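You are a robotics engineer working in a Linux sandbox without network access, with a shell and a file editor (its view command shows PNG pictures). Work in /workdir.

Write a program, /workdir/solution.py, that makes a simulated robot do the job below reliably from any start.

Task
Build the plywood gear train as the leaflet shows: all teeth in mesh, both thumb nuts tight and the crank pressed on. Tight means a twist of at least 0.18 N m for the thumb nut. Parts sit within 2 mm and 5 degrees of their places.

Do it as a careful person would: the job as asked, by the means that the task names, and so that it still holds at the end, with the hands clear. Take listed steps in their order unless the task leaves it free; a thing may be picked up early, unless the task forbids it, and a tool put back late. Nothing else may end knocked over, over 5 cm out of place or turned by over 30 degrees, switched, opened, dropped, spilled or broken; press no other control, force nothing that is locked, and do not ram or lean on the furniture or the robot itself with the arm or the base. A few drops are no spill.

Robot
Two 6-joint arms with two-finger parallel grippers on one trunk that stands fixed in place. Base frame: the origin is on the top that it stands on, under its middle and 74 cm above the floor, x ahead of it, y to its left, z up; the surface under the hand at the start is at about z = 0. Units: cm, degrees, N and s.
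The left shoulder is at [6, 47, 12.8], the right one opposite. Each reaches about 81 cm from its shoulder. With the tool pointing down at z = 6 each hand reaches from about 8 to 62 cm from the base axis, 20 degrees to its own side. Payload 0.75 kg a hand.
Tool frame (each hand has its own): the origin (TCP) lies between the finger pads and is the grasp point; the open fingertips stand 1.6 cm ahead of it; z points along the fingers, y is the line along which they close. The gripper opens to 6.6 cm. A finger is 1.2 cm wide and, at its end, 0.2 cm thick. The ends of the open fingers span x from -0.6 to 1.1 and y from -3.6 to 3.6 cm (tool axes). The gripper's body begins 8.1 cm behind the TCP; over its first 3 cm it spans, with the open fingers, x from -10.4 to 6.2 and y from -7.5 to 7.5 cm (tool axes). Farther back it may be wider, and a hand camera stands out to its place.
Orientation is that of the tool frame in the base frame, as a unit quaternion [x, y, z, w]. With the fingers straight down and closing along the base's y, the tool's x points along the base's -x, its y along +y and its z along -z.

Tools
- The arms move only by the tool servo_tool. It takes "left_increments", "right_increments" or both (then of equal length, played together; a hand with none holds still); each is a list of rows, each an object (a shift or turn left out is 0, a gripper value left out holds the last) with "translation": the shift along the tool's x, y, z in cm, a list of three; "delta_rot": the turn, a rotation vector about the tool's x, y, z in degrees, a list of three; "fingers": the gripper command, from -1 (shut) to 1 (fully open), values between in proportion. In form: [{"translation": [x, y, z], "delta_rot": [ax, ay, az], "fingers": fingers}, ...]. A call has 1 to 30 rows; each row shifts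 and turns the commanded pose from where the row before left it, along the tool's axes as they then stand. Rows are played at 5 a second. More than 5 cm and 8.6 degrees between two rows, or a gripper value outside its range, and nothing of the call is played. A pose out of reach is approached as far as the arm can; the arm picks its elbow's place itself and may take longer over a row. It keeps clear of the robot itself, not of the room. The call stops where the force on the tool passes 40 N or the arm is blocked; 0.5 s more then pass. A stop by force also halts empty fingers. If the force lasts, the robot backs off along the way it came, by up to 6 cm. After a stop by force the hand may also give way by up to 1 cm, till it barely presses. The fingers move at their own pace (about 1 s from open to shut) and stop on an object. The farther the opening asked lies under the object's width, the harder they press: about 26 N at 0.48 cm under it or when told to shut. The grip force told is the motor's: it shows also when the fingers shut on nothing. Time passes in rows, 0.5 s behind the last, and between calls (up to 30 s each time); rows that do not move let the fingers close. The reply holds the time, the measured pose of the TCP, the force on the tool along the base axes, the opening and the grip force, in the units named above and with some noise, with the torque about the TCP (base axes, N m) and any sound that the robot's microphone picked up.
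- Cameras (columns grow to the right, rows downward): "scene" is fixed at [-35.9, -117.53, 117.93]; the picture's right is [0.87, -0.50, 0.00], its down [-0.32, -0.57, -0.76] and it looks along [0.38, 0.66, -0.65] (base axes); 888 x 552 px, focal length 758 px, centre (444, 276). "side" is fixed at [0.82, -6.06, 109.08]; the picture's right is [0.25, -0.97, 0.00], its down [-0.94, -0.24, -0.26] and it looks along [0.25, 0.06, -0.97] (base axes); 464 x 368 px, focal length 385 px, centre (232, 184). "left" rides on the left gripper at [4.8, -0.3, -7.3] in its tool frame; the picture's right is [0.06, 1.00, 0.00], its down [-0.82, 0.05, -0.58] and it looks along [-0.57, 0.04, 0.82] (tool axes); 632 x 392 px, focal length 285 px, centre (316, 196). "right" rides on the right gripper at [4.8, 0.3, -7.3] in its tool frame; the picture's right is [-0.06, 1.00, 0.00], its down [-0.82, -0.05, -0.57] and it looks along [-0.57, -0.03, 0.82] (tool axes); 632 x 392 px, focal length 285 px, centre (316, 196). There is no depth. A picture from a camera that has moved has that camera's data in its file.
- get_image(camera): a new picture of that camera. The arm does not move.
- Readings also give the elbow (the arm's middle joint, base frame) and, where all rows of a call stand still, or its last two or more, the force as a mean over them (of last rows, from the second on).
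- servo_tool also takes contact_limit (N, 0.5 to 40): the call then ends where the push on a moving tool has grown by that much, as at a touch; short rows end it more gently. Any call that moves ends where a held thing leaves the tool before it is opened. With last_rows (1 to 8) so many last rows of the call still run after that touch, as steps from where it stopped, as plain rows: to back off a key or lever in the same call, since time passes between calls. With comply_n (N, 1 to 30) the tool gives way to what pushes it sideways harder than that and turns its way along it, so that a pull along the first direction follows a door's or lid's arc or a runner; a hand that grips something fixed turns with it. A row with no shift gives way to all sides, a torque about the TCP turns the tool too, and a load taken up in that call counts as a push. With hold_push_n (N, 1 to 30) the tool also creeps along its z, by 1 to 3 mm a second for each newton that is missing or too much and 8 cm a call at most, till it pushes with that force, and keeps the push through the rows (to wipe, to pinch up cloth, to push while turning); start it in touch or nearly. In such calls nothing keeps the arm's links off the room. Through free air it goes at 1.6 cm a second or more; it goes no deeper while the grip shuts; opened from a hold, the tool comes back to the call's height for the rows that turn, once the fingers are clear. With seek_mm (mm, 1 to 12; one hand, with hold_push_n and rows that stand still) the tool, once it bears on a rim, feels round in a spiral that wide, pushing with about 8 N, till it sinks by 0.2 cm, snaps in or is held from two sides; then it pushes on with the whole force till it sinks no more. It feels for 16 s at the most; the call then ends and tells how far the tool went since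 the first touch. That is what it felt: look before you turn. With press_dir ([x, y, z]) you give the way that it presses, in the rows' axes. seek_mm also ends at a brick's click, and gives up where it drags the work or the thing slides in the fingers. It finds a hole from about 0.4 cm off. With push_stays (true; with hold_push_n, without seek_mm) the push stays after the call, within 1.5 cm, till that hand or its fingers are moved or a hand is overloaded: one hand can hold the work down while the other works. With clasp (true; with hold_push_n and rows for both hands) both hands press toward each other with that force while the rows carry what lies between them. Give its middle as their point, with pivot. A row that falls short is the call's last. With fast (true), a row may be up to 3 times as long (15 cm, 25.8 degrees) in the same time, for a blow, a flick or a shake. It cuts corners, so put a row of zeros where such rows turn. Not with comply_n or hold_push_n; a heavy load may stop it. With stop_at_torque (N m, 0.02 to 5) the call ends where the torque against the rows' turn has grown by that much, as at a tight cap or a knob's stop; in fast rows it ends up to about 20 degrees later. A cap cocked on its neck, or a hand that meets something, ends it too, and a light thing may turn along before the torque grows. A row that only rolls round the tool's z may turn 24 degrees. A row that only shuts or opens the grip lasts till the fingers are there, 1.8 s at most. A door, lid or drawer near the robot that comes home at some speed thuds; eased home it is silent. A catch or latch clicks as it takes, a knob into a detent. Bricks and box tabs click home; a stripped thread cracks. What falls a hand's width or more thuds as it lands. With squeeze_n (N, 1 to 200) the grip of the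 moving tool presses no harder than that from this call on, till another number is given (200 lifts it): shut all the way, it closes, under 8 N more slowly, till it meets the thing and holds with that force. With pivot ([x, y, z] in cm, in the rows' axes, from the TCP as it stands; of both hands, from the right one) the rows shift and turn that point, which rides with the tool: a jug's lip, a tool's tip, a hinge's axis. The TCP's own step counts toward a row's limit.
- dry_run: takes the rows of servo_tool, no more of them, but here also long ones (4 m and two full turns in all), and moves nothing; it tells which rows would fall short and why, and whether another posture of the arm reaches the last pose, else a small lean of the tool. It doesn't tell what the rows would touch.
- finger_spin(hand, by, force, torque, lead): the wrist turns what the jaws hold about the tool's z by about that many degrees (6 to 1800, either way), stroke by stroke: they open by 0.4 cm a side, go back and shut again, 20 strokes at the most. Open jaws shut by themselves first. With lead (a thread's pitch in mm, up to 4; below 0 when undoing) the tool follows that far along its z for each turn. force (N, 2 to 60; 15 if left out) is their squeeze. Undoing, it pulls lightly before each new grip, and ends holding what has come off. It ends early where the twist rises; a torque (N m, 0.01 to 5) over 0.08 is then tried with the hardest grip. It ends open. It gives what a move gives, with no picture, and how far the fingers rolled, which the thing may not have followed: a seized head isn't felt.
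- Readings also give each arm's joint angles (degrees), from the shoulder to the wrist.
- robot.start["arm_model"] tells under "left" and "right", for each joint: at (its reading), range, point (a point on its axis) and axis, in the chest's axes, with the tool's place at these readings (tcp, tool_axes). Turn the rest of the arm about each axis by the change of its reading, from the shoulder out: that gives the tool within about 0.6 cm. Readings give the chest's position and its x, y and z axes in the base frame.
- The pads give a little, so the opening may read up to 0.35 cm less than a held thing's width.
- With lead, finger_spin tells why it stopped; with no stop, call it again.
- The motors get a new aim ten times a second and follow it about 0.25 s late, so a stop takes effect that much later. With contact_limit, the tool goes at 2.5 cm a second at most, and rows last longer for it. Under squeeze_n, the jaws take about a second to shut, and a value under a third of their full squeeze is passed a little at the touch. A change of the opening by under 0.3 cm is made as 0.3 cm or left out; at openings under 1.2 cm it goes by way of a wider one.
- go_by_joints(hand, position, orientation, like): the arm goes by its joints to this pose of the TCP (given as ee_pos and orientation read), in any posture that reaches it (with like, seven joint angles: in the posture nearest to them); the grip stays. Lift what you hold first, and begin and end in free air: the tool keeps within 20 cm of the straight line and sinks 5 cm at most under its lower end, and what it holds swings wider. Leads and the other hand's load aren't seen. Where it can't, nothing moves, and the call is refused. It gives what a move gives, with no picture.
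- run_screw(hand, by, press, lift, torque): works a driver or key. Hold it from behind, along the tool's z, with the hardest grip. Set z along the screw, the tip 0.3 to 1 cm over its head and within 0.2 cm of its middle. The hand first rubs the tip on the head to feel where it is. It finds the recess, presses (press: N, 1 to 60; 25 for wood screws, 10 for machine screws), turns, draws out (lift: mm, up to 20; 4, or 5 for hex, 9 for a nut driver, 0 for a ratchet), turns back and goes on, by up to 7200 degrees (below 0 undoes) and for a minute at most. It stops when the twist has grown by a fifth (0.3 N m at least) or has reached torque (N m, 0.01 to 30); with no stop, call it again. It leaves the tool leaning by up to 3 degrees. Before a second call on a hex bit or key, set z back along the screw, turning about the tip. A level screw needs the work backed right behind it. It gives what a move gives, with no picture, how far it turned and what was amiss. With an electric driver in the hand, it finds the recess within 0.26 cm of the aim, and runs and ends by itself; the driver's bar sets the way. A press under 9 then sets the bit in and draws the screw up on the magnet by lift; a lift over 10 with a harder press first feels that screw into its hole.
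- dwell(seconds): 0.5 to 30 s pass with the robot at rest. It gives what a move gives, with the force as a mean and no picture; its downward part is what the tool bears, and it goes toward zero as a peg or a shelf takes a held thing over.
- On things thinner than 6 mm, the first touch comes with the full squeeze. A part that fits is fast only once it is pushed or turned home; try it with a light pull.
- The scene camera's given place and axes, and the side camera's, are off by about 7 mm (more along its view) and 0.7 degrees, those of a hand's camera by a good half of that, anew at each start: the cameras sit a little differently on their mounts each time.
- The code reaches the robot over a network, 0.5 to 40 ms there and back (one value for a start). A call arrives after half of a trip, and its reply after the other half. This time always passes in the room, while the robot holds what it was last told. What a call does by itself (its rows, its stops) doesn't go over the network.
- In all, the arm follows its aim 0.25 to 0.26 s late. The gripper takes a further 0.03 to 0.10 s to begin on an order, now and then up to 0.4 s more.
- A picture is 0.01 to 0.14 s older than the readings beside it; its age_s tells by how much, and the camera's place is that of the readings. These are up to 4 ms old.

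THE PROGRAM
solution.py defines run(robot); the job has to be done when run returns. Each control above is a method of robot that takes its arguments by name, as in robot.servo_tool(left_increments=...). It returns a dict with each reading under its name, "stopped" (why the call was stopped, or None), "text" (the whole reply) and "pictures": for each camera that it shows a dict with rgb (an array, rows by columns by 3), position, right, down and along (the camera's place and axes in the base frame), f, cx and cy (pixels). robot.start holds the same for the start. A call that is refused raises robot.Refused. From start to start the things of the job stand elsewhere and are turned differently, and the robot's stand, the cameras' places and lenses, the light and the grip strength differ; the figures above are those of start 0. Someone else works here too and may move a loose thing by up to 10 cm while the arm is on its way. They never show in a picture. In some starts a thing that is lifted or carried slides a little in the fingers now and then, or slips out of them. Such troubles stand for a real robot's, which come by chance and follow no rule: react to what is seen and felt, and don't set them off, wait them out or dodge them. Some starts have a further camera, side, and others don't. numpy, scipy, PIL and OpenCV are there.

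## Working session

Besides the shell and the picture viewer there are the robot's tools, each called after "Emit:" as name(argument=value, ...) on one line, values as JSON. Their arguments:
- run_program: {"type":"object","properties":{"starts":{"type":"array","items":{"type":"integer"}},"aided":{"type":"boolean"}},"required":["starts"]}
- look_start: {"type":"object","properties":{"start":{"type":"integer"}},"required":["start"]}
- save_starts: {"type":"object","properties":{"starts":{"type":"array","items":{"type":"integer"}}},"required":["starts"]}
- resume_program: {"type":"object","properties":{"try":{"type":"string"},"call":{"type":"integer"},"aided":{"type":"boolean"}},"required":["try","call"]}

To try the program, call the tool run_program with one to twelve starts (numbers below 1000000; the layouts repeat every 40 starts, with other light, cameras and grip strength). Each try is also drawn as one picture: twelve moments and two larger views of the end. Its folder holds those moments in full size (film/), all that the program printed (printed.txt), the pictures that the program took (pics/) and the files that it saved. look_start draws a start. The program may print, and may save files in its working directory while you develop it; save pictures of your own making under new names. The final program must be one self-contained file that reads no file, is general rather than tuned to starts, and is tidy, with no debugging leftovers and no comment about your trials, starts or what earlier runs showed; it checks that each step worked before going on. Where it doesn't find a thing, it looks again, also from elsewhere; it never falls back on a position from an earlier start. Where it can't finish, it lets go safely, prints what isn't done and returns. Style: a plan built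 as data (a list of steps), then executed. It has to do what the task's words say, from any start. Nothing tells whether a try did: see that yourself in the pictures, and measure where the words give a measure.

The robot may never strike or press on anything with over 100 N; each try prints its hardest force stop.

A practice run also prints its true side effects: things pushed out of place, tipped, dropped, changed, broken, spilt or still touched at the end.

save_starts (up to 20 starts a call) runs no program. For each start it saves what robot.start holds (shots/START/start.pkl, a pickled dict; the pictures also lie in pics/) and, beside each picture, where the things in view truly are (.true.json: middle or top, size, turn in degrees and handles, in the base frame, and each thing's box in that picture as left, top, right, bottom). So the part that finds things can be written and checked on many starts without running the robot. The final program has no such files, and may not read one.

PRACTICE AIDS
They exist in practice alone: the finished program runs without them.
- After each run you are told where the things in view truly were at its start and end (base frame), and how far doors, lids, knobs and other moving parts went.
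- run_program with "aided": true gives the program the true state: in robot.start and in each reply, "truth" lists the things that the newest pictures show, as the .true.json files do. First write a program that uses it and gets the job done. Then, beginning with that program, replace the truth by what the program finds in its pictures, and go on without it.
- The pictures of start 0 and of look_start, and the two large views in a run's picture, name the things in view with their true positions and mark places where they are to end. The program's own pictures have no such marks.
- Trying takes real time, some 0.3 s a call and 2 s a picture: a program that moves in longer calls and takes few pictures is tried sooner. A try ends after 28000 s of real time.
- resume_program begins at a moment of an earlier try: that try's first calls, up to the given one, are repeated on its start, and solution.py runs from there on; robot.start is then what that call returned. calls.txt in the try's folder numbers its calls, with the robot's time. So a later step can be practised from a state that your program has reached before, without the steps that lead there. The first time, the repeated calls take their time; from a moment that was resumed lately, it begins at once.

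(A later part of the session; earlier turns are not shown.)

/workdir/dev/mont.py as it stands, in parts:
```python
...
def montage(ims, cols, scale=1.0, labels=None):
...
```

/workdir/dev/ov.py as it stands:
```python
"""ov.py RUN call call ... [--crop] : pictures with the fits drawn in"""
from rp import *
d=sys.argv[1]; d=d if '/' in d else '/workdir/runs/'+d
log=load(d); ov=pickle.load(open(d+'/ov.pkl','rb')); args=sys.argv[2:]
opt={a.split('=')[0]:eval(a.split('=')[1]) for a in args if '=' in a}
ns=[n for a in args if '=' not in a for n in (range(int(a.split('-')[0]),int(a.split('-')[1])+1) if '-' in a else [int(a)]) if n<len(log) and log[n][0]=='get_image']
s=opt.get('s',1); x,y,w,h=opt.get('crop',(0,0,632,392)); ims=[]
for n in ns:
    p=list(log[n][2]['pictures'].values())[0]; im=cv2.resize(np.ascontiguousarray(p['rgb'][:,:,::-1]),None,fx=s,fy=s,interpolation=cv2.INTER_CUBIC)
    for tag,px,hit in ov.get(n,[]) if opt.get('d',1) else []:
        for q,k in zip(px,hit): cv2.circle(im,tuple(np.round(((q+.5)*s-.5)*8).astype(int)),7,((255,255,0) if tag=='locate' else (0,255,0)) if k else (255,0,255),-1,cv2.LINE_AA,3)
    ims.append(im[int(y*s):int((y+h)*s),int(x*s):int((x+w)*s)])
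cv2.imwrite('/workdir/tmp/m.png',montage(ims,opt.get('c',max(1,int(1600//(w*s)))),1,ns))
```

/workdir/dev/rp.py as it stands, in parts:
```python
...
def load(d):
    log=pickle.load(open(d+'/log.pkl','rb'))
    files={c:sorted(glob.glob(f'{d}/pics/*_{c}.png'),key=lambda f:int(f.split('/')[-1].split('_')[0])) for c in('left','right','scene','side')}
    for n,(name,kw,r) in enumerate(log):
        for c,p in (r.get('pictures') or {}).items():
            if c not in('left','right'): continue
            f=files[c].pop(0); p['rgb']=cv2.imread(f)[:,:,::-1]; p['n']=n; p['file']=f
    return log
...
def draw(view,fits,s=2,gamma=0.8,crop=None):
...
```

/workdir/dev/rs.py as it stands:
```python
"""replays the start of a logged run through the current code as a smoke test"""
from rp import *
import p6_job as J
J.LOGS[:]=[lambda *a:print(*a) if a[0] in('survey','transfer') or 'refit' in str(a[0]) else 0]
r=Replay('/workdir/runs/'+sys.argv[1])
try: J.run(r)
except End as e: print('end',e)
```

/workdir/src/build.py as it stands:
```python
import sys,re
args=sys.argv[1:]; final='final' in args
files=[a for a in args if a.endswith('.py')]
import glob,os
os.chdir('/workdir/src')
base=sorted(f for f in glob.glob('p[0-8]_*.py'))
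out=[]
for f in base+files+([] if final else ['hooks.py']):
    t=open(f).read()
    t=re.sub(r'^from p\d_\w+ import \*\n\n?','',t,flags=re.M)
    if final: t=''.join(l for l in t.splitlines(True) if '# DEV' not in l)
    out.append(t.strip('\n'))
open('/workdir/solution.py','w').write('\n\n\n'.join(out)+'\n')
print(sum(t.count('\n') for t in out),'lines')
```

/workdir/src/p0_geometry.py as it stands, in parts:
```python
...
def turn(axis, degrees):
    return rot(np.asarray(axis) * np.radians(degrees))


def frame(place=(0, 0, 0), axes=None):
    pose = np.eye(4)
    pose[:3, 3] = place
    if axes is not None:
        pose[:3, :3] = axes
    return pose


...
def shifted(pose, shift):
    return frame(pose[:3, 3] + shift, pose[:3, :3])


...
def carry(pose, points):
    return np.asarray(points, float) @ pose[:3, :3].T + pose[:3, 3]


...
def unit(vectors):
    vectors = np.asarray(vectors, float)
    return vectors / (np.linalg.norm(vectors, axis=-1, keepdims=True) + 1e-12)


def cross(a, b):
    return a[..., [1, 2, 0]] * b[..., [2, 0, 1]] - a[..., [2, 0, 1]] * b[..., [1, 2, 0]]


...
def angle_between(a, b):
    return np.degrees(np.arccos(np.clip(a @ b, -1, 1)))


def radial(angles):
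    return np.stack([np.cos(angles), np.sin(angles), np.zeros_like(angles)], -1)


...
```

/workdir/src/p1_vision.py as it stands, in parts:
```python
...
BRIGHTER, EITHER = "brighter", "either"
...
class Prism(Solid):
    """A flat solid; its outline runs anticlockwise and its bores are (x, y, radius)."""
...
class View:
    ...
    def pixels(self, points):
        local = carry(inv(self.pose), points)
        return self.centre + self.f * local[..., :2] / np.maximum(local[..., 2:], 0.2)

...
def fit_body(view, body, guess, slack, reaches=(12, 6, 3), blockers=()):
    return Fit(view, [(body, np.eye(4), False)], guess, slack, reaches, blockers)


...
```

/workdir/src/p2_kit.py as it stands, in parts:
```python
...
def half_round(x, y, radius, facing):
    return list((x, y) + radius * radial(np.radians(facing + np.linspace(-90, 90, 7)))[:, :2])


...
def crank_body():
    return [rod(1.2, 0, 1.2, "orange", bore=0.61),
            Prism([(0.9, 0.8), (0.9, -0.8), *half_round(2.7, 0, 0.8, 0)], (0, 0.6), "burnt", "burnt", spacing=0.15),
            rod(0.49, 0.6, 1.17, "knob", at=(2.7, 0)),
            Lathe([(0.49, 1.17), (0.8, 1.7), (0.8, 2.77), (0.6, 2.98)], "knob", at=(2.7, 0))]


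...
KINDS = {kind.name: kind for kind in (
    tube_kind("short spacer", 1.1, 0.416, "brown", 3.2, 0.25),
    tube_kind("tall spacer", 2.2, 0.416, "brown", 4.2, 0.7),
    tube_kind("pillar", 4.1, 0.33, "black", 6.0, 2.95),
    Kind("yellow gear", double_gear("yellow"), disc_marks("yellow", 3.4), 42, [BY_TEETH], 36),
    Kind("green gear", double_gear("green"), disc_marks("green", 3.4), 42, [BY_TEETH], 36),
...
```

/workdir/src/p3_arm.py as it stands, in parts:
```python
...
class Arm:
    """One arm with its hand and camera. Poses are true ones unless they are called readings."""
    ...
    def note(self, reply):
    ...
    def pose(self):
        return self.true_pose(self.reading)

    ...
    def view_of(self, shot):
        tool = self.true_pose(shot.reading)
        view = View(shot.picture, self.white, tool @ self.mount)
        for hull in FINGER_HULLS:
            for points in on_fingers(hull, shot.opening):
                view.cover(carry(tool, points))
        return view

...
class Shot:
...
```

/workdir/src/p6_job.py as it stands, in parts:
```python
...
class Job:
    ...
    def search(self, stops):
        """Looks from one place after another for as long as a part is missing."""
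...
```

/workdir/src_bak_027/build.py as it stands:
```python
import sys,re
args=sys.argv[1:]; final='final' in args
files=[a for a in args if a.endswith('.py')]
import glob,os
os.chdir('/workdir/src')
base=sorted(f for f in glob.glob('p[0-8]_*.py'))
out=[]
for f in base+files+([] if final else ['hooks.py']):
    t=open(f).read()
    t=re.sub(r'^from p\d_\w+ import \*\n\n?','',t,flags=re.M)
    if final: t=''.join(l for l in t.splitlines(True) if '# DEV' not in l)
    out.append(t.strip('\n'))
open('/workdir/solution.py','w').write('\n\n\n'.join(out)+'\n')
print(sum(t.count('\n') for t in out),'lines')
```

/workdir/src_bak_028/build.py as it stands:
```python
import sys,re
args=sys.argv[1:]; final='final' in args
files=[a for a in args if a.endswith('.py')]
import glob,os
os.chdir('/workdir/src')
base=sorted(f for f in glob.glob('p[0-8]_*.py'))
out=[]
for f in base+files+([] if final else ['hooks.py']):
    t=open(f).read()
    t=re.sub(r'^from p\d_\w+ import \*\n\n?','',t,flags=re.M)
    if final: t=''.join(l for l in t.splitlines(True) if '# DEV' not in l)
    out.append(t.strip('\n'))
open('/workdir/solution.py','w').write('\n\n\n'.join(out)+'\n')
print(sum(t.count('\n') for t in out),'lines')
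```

```bash
cd /workdir; python dev/h.py 029
```

```text
== 029_start10
short spacer: 22:s1l20*(1,95,.97)(1,94,.96) DROP 37:s1l20*(1,93,.94)(1,94,.96)
tall spacer: 59:s1l0(1,104,.94)(1,103,.93) DROP 76:s0l0(0,63,.98)(0,63,.98) 87:s0r-30(0,94,1.0)(0,84,.99) 102:s1r0*(1,104,.95)(1,107,.96)
yellow gear: 124:s1l0*(1,220,.83)(1,213,.88) DROP 141:s1l0*(1,222,.83)(1,215,.88)
blue gear: 162:s1l0*(1,123,.78)(1,95,.81) DROP 180:s1l0*(1,124,.79)(1,100,.85)
green gear: 207:s1l20*(1,239,.86)(1,187,.81) DROP 222:s1l20*(1,234,.85)(1,185,.8)
red gear: 243:s1r0*(1,132,.77)(1,6,.05) !248:where it was 254:s1r0*(1,133,.79)(1,121,.89) DROP 271:s1r0*(1,131,.78)(1,123,.88)
pillar: 297:s1l10*(1,129,.95)(1,123,.9) DROP 315:s0l30(0,118,1.0)(0,114,.97) 328:s1l0*(1,128,.95)(1,120,.89)
thumb nut: 352:s1r0*(1,94,.98)(1,96,1.0) DROP 368:s-1r40(-1,127,.97)(-1,123,1.0) 381:s0r-22(0,91,.78)(0,101,.82) 395:s1r0*(1,89,.97)(1,96,1.0)
crank: 417:s0l47(0,130,.88)(0,92,.71) DROP S S S S S S S S S S 458:s0r-30(0,154,.89)(0,131,.85) STOPP !467:the measured one 473:s0r40(0,146,.95)(0,123,.85) 485:s1r0*(1,124,.93)(1,122,.94) R
== 029_start15
short spacer: 22:s1l0*(1,94,.97)(1,92,.95) DROP 40:s1l0*(1,82,.95)(1,81,.94)
tall spacer: 63:s1l0*(1,104,.94)(1,103,.94) DROP 79:s0l40(0,93,.99)(0,94,1.0) 90:s1l0*(1,105,.95)(1,100,.9)
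yellow gear: 111:s1l0*(1,209,.84)(1,204,.89) DROP 128:s1l0*(1,214,.83)(1,207,.9)
blue gear: 151:s1l0*(1,124,.8)(1,104,.87) DROP 169:s1l0*(1,123,.78)(1,102,.84)
green gear: 191:s1l0*(1,210,.81)(1,204,.87) DROP 206:s1l0*(1,193,.81)(1,206,.9)
red gear: 230:s1r-12*(1,126,.89)(1,106,.83) DROP 250:s1r10*(1,134,.77)(1,128,.92)
pillar: 274:s1l0*(1,121,.9)(1,114,.84) DROP 292:s0l40(0,118,1.0)(0,112,.84) 305:s1l0*(1,129,.96)(1,118,.87)
thumb nut: 325:s1r0*(1,88,.96)(1,93,.97) DROP S S S S S S S S S S S S S S S S 379:s1r0*(1,91,.95)(1,96,1.0)
crank: 404:s0r-30(0,152,.88)(0,137,.72) DROP 424:s0r40(0,144,.93)(0,141,.95) 436:s1l0*(1,125,.82)(1,152,.93)
== 029_start25
short spacer: 22:s1l0*(1,92,.95)(1,91,.93) DROP 39:s0l-12(0,87,.88)(0,48,1.0) 52:s0r-22(0,73,.91)(0,85,.86) 65:s1r0*(1,93,.95)(1,93,.96)
tall spacer: 87:s1l10*(1,107,.96)(1,105,.94) DROP 104:s1l10*(1,106,.95)(1,104,.93)
yellow gear: 124:s1l0*(1,217,.84)(1,202,.89) DROP 140:s1l0*(1,216,.85)(1,205,.9)
blue gear: 161:s1l0*(1,123,.79)(1,102,.84) DROP 178:s1l0*(1,124,.8)(1,102,.87)
green gear: 199:s1l0*(1,207,.81)(1,204,.9) DROP 215:s1l0*(1,198,.8)(1,203,.9)
red gear: 241:s1r0*(1,130,.76)(1,122,.88) DROP 258:s1r0*(1,134,.76)(1,123,.87)
pillar: 284:s1r0(1,128,.95)(1,119,.88) DROP 301:s0r0(0,123,.9)(0,117,.99) 316:s0l-30(0,86,.88)(0,84,.95) 331:s1l0*(1,128,.95)(1,120,.89)
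thumb nut: 352:s1r0*(1,92,.96)(1,96,1.0) DROP 370:s-1r40(-1,130,.99)(-1,126,.99) 382:s0r0(0,105,.93)(0,95,.99) !390:the thumb nut 399:s0r0(0,107,.94)(0,97,.97) 412:s0r40(0,96,.96)(0,89,.93) 424:s1r0*(1,93,.97)(1,95,.99)
crank: 446:s0r-22(0,160,.88)(0,152,.88) DROP S S S S S S S S S S S S S S S S S S S S S S S S !516:was not found S S S S S S S S S S S S S S S S S S S S S S S S !575:was not found S S S S S S S S S S S S S S S S S S S S S S S S !634:was not found S S S S S S S S S S S S S S S S S S S S S S S S !693:was not found S S S S S S S S S S S S S S S S S S S S S S S S !752:was not found
== 029_start3
short spacer: 22:s1l10*(1,94,.96)(1,93,.96) DROP 40:s1l30(1,97,.98)(1,92,.94) 53:s1r0*(1,93,.96)(1,93,.96)
tall spacer: 78:s1l-22(1,68,1.0)(1,98,.94) DROP S S S S S S S S S S S S S S S S S S S S S S S S 148:s0l-30(0,72,.77)(0,49,.77) 164:s1r0*(1,105,.95)(1,106,.95)
yellow gear: 188:s1l0*(1,224,.83)(1,216,.87) DROP 207:s1l0*(1,219,.84)(1,212,.88)
blue gear: 227:s1l0*(1,123,.78)(1,102,.89) DROP 244:s1l0*(1,123,.79)(1,108,.89)
green gear: 270:s1l10*(1,242,.86)(1,210,.86) DROP 287:s1l10*(1,231,.83)(1,207,.86)
red gear: 310:s1r0*(1,129,.75)(1,121,.86) DROP 328:s1r0*(1,133,.77)(1,121,.88)
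pillar: 353:s1r0(1,128,.95)(1,120,.89) DROP 369:s0r-30(0,117,.85)(0,86,.98) 382:s1l0*(1,128,.94)(1,119,.88)
thumb nut: 404:s1r0*(1,93,.97)(1,95,.99) DROP 422:s-1r40(-1,129,.99)(-1,123,1.0) 436:s1r0*(1,94,.98)(1,95,.99)
crank: 455:s0r0(0,127,.74)(0,140,.84) DROP 476:s0r0(0,150,.88)(0,146,.87) 490:s0l40(0,135,.92)(0,121,.83) 508:s1r0*(1,121,.9)(1,123,.94)
== 029_start9
short spacer: 22:s1r-12*(1,80,.9)(1,92,.97) DROP 38:s1r-22(1,87,1.0)(1,83,.98) 52:s1r0*(1,92,.95)(1,94,.96)
tall spacer: 71:s1l20*(1,107,.95)(1,107,.95) DROP 87:s0l-30(0,77,.82)(0,90,.96) 100:s1r0*(1,107,.96)(1,107,.96)
yellow gear: 120:s1l0*(1,223,.83)(1,215,.87) DROP 136:s1l0*(1,217,.82)(1,214,.88) R
blue gear: 174:s1l0*(1,123,.79)(1,103,.82) DROP 189:s1l0*(1,124,.79)(1,100,.86)
green gear: 211:s1l10*(1,230,.83)(1,214,.87) DROP 227:s1l10*(1,218,.82)(1,218,.89)
red gear: 251:s1r0*(1,136,.8)(1,124,.89) DROP 270:s1r0*(1,137,.79)(1,126,.89)
pillar: 291:s1r10*(1,130,.96)(1,125,.93) DROP 307:s0l30(0,115,.97)(0,115,.97) 322:s1l-12*(1,118,.91)(1,124,.93)
thumb nut: 344:s1r0*(1,93,.97)(1,94,.98) DROP 361:s-1r40(-1,128,.98)(-1,123,.97) 376:s1r0*(1,92,.96)(1,94,.98)
crank: 395:s0r-22(0,157,.89)(0,160,.92) DROP 412:s1r0*(1,129,.93)(1,120,.91)
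```

```bash
cd /workdir/dev; python ov.py 029_start25 458-472 s=0.8 c=3 d=0
```

```text
(no output)
```

View /workdir/tmp/m.png

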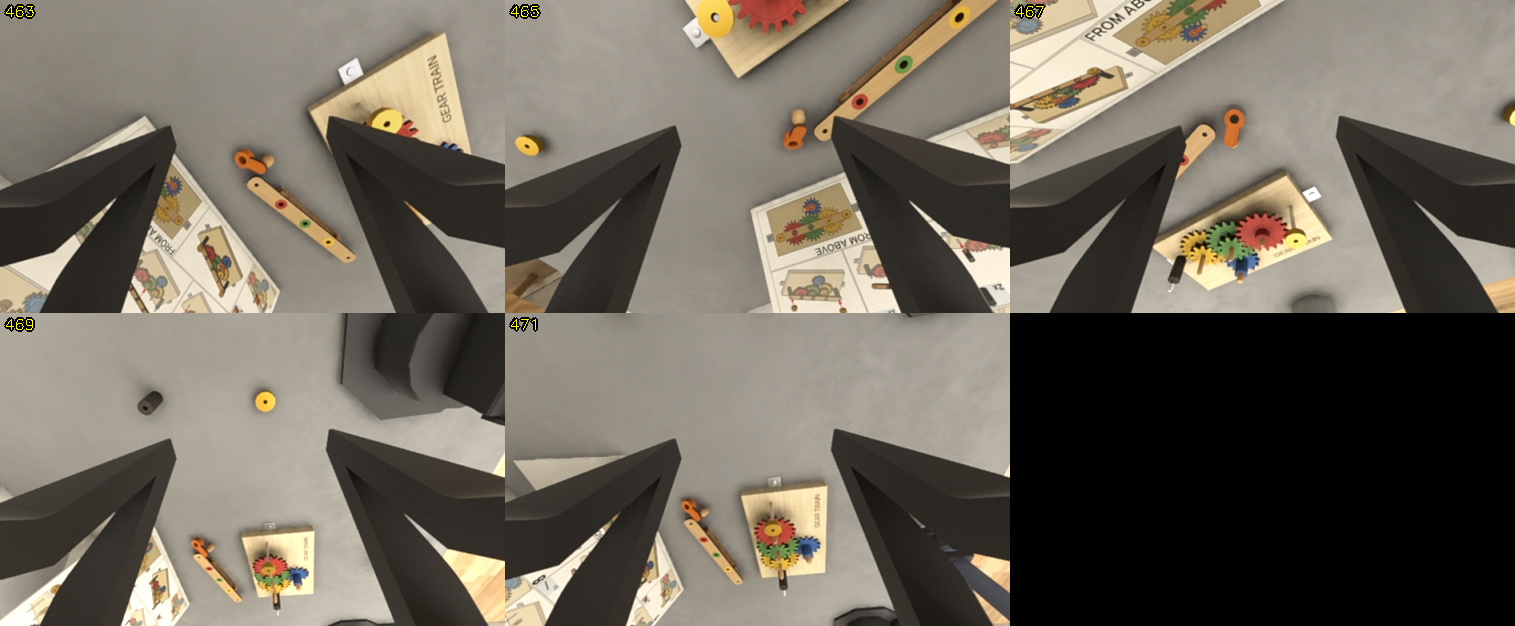

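```bash
cd /workdir/dev; cat > cr.py <<'E'
from rp import *
from p6_job import *
from scipy.spatial import ConvexHull
k=KINDS['crank']
P=[];
for s in k.body:
    if isinstance(s,Lathe):
        for r,h in s.profile: P.append(carry(s.pose,r*radial(np.radians(np.arange(0,360,5)))+h*Z))
    else:
        for h in s.span: P.append(s.points+h*Z)
P=np.vstack(P); H=ConvexHull(P)
for com in ((1.2,0,1.0),(1.4,0,1.15),(1.0,0,0.85)):
    com=np.array(com); out=set()
    for eq,sx in zip(H.equations,H.simplices):
        n=eq[:3]; d=-(n@com+eq[3]); q=com+d*n
        A=np.c_[(P[sx[1]]-P[sx[0]]),(P[sx[2]]-P[sx[0]])]; w=np.linalg.lstsq(A,q-P[sx[0]],rcond=None)[0]
        if w.min()>-1e-6 and w.sum()<1+1e-6: out.add((*np.round(n,2),round(d,2)))
    print(com,[tuple(map(float,o)) for o in sorted(out)])
# fit in the pictures
import p6_job as J
s=pickle.loads(pickle.load(open('/workdir/runs/029_start25/states.pkl','rb'))[446])
log=load('/workdir/runs/029_start25')
class R: start=log[0][2]
arm=Arm(R,'right'); d=s['arms'][1]; arm.misreading.__dict__.update(d['mis']); arm.mount,arm.white=d['mount'],d['white']
ims=[]
for n in (463,465,467):
    arm.note(log[n][2]); v=arm.view_of(Shot(log[n][2]['pictures']['right'],arm.reading,arm.opening))
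    fits=[]
    for roll in (-8,188):
      for tip in (-20,-40):
        for spin in range(0,360,20):
            p=frame(axes=turn(Z,spin)@turn(X,90-tip)@turn(Z,roll)); p=shifted(p,np.array([44.5,-11.2,1.3])-carry(p,(1.15,0,1.3)))
            fits.append(fit_body(v,k.body,p,[.8,.8,.3,10,10,10],(16,8,4,3)))
    f=max(fits,key=lambda f:f.merit); print(n,f.count,f.support,'down in part frame',-f.pose[2,:3],f.pose[:3,3],carry(f.pose,P)[:,2].min())
    ims.append(draw(v,[f],3,crop=(*v.pixels(f.pose[:3,3]),140,120)))
cv2.imwrite('/workdir/tmp/m.png',montage(ims,3,1,[1,2,3]))
E
python cr.py
```

```text
[1.2 0.  1. ] [(-1.0, -0.04, -0.0, 2.4), (-1.0, 0.04, 0.0, 2.4), (-0.47, -0.06, 0.88, 1.32), (-0.47, -0.02, 0.88, 1.32), (-0.47, 0.02, 0.88, 1.32), (-0.47, 0.06, 0.88, 1.32), (-0.32, -0.62, 0.72, 1.36), (-0.32, 0.62, 0.72, 1.36), (-0.29, -0.66, 0.69, 1.36), (-0.29, 0.66, 0.69, 1.36), (-0.28, -0.68, 0.67, 1.36), (-0.28, 0.68, 0.67, 1.36), (-0.0, -0.0, -1.0, 1.0), (0.15, -0.99, 0.0, 1.02), (0.15, 0.99, -0.0, 1.02), (1.0, 0.0, -0.02, 2.29)]
[1.4  0.   1.15] [(-0.47, -0.06, 0.88, 1.28), (-0.47, -0.02, 0.88, 1.28), (-0.47, 0.02, 0.88, 1.28), (-0.47, 0.06, 0.88, 1.28), (-0.35, -0.55, 0.76, 1.32), (-0.35, 0.55, 0.76, 1.32), (-0.32, -0.62, 0.72, 1.32), (-0.32, 0.62, 0.72, 1.32), (-0.29, -0.66, 0.69, 1.31), (-0.29, 0.66, 0.69, 1.31), (-0.28, -0.68, 0.67, 1.31), (-0.28, 0.68, 0.67, 1.31), (-0.0, -0.0, -1.0, 1.15), (0.15, -0.99, 0.0, 0.99), (0.15, 0.99, -0.0, 0.99), (1.0, 0.0, -0.02, 2.09)]
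[1.   0.   0.85] [(-1.0, -0.04, -0.0, 2.2), (-1.0, 0.04, 0.0, 2.2), (-0.47, -0.06, 0.88, 1.35), (-0.47, -0.02, 0.88, 1.35), (-0.47, 0.02, 0.88, 1.35), (-0.47, 0.06, 0.88, 1.35), (-0.32, -0.62, 0.72, 1.4), (-0.32, 0.62, 0.72, 1.4), (-0.29, -0.66, 0.69, 1.4), (-0.29, 0.66, 0.69, 1.4), (-0.28, -0.68, 0.67, 1.4), (-0.28, 0.68, 0.67, 1.4), (-0.0, -0.0, -1.0, 0.85), (0.15, -0.99, 0.0, 1.05), (0.15, 0.99, -0.0, 1.05), (1.0, 0.0, -0.02, 2.49)]Traceback (most recent call last):
  File "/workdir/dev/cr.py", line 27, in <module>
    arm.note(log[n][2]); v=arm.view_of(Shot(log[n][2]['pictures']['right'],arm.reading,arm.opening))
    ~~~~~~~~^^^^^^^^^^^
  File "/workdir/src/p3_arm.py", line 122, in note
    self.reading = frame(reply[side + "_ee_pos"], Rotation.from_quat(reply[side + "_orientation"]).as_matrix())
                         ~~~~~^^^^^^^^^^^^^^^^^^
KeyError: 'right_ee_pos'
```

View /workdir/tmp/m.png

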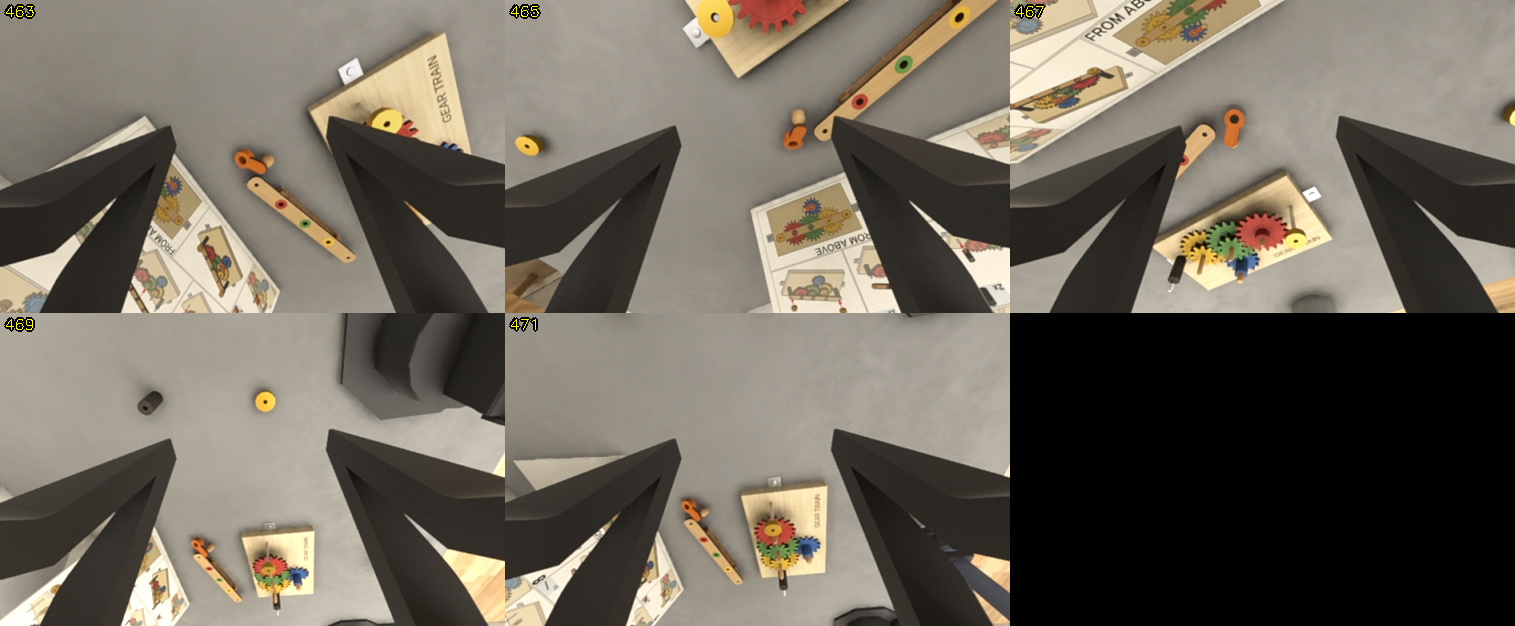

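```bash
cd /workdir/dev; python - <<'E'
t=open('cr.py').read()
t=t.replace("arm.note(log[n][2])","arm.note(log[n-1][2])").replace("for roll in (-8,188):\n      for tip in (-20,-40):","for down in ((-.47,0,.88),(-.3,.64,.7),(-.3,-.64,.7),(0,.9,.4),(0,-.9,.4)):\n      for tip in (0,):")
t=t.replace("turn(X,90-tip)@turn(Z,roll)","turn(unit(cross(unit(down),-Z)),angle_between(unit(down),-Z))").replace("    print(com,","    0 and print(com,")
open('cr.py','w').write(t)
E
python cr.py
```

```text
463 108 0.6835443037974683 down in part frame [-0.48  0.06  0.87] [ 46.07 -12.18   1.63] 0.0023692619123247827
465 123 0.7321428571428571 down in part frame [-0.48  0.05  0.87] [ 46.2  -12.29   1.63] 0.0009541578941478779
467 73 0.5748031496062992 down in part frame [-0.57  0.09  0.82] [ 45.87 -12.19   1.89] 0.2136702260597665
```

View /workdir/tmp/m.png

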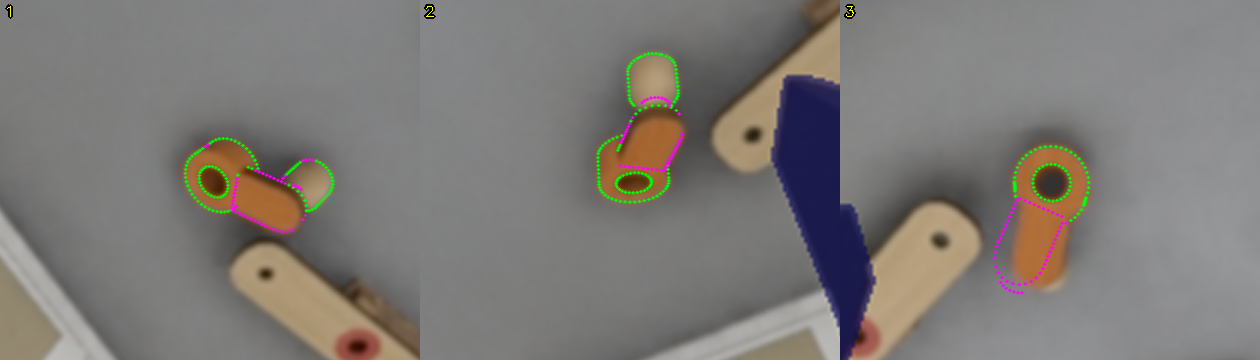

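```bash
cd /workdir/dev; cat > cr2.py <<'E'
from rp import *
from p6_job import *
import re
k=KINDS['crank']
def body(c,s,start,crease=None):
    b=crank_body(); b[1]=Prism([(start, 0.8), (start, -0.8), *half_round(2.7, 0, 0.8, 0)], (0, 0.6), c,s, spacing=0.15,crease=crease); return b
V=[body('burnt','burnt',.9),body('orange','burnt',.9),body('orange','burnt',.9,'orange'),body(EITHER,'burnt',.9)]
rows=[];ims=[]
for d in sorted(glob.glob('/workdir/runs/02[79]_start*')):
    S=pickle.load(open(d+'/states.pkl','rb')); log=None; txt=open(d+'/dbg.txt').read()
    for call,v in S.items():
        s=pickle.loads(v)
        if not s['label'].startswith('mount mount the crank'): continue
        m=re.search(rf'\[{call} \d+s\] transfer crank (-?\d) \[.*\] (\w+)',txt)
        if not m: continue
        log=log or load(d); side=m[2]
        class R: start=log[0][2]
        arm=Arm(R,side); a=s['arms'][side=='right']; arm.misreading.__dict__.update(a['mis']); arm.mount,arm.white=a['mount'],a['white']
        P=[p for p in s['loose'] if p[0]=='crank'][0][1]
        for n in [n for n in range(call,call+8) if log[n][0]=='get_image'][:2]:
            if side not in log[n][2]['pictures'] or side+'_ee_pos' not in log[n-1][2]: continue
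            arm.note(log[n-1][2]); v=arm.view_of(Shot(log[n][2]['pictures'][side],arm.reading,arm.opening))
            F=[fit_body(v,b,P,[.8,.8,.3,1,1,5],(20,10,4,3)) for b in V]
            if F[0].support>.5: rows.append([int(m[1])]+[f.support for f in F]+[f.count for f in F])
            if len(ims)<12 and len(rows)%5==0: ims.append(draw(v,[F[1]],2,crop=(*v.pixels(carry(P,(1.2,0,1))),150,130)))
rows=np.array(rows)
for st in (0,1): print(st,(rows[:,0]==st).sum(),rows[rows[:,0]==st].mean(0),rows[rows[:,0]==st].min(0))
cv2.imwrite('/workdir/tmp/m.png',montage(ims,5,1,list(range(len(ims)))))
E
python cr2.py
```

```text
0 16 [  0.     0.87   0.86   0.82   0.88 143.12 141.31 150.   144.75] [  0.     0.74   0.75   0.65   0.82 120.   113.   126.   120.  ]
1 8 [  1.     0.9    0.92   0.91   0.92 125.12 128.38 129.5  128.38] [  1.     0.82   0.82   0.72   0.82 106.   106.   109.   106.  ]
```

View /workdir/tmp/m.png

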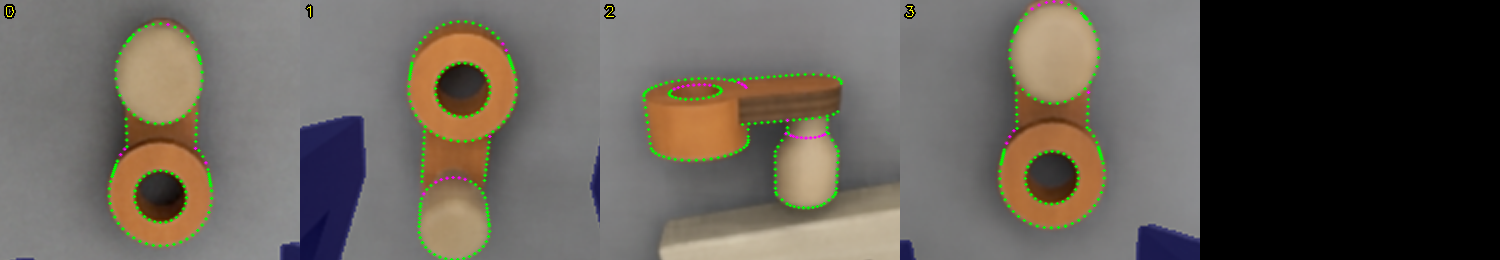

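```bash
cd /workdir; sed -i 's/(0, 0.6), "burnt", "burnt", spacing=0.15/(0, 0.6), EITHER, "burnt", spacing=0.15/' src/p2_kit.py; grep -n 'spacing=0.15' src/p2_kit.py; python src/build.py; cp -r src src_bak_030; cd dev; python rs.py 027_start19 | tail -3; cd ..
```

```text
54:            Prism([(0.9, 0.8), (0.9, -0.8), *half_round(2.7, 0, 0.8, 0)], (0, 0.6), EITHER, "burnt", spacing=0.15),
1910 lines
  refit 1 92 0.96 [-0.01  0.06  0.04 -0.47 -0.16  0.92] [19.98 -0.    0.04]
  refit 1 94 0.98 [-0.01 -0.06  0.03  0.19  0.22  0.07] [19.97 -0.06  0.07]
end 256
```

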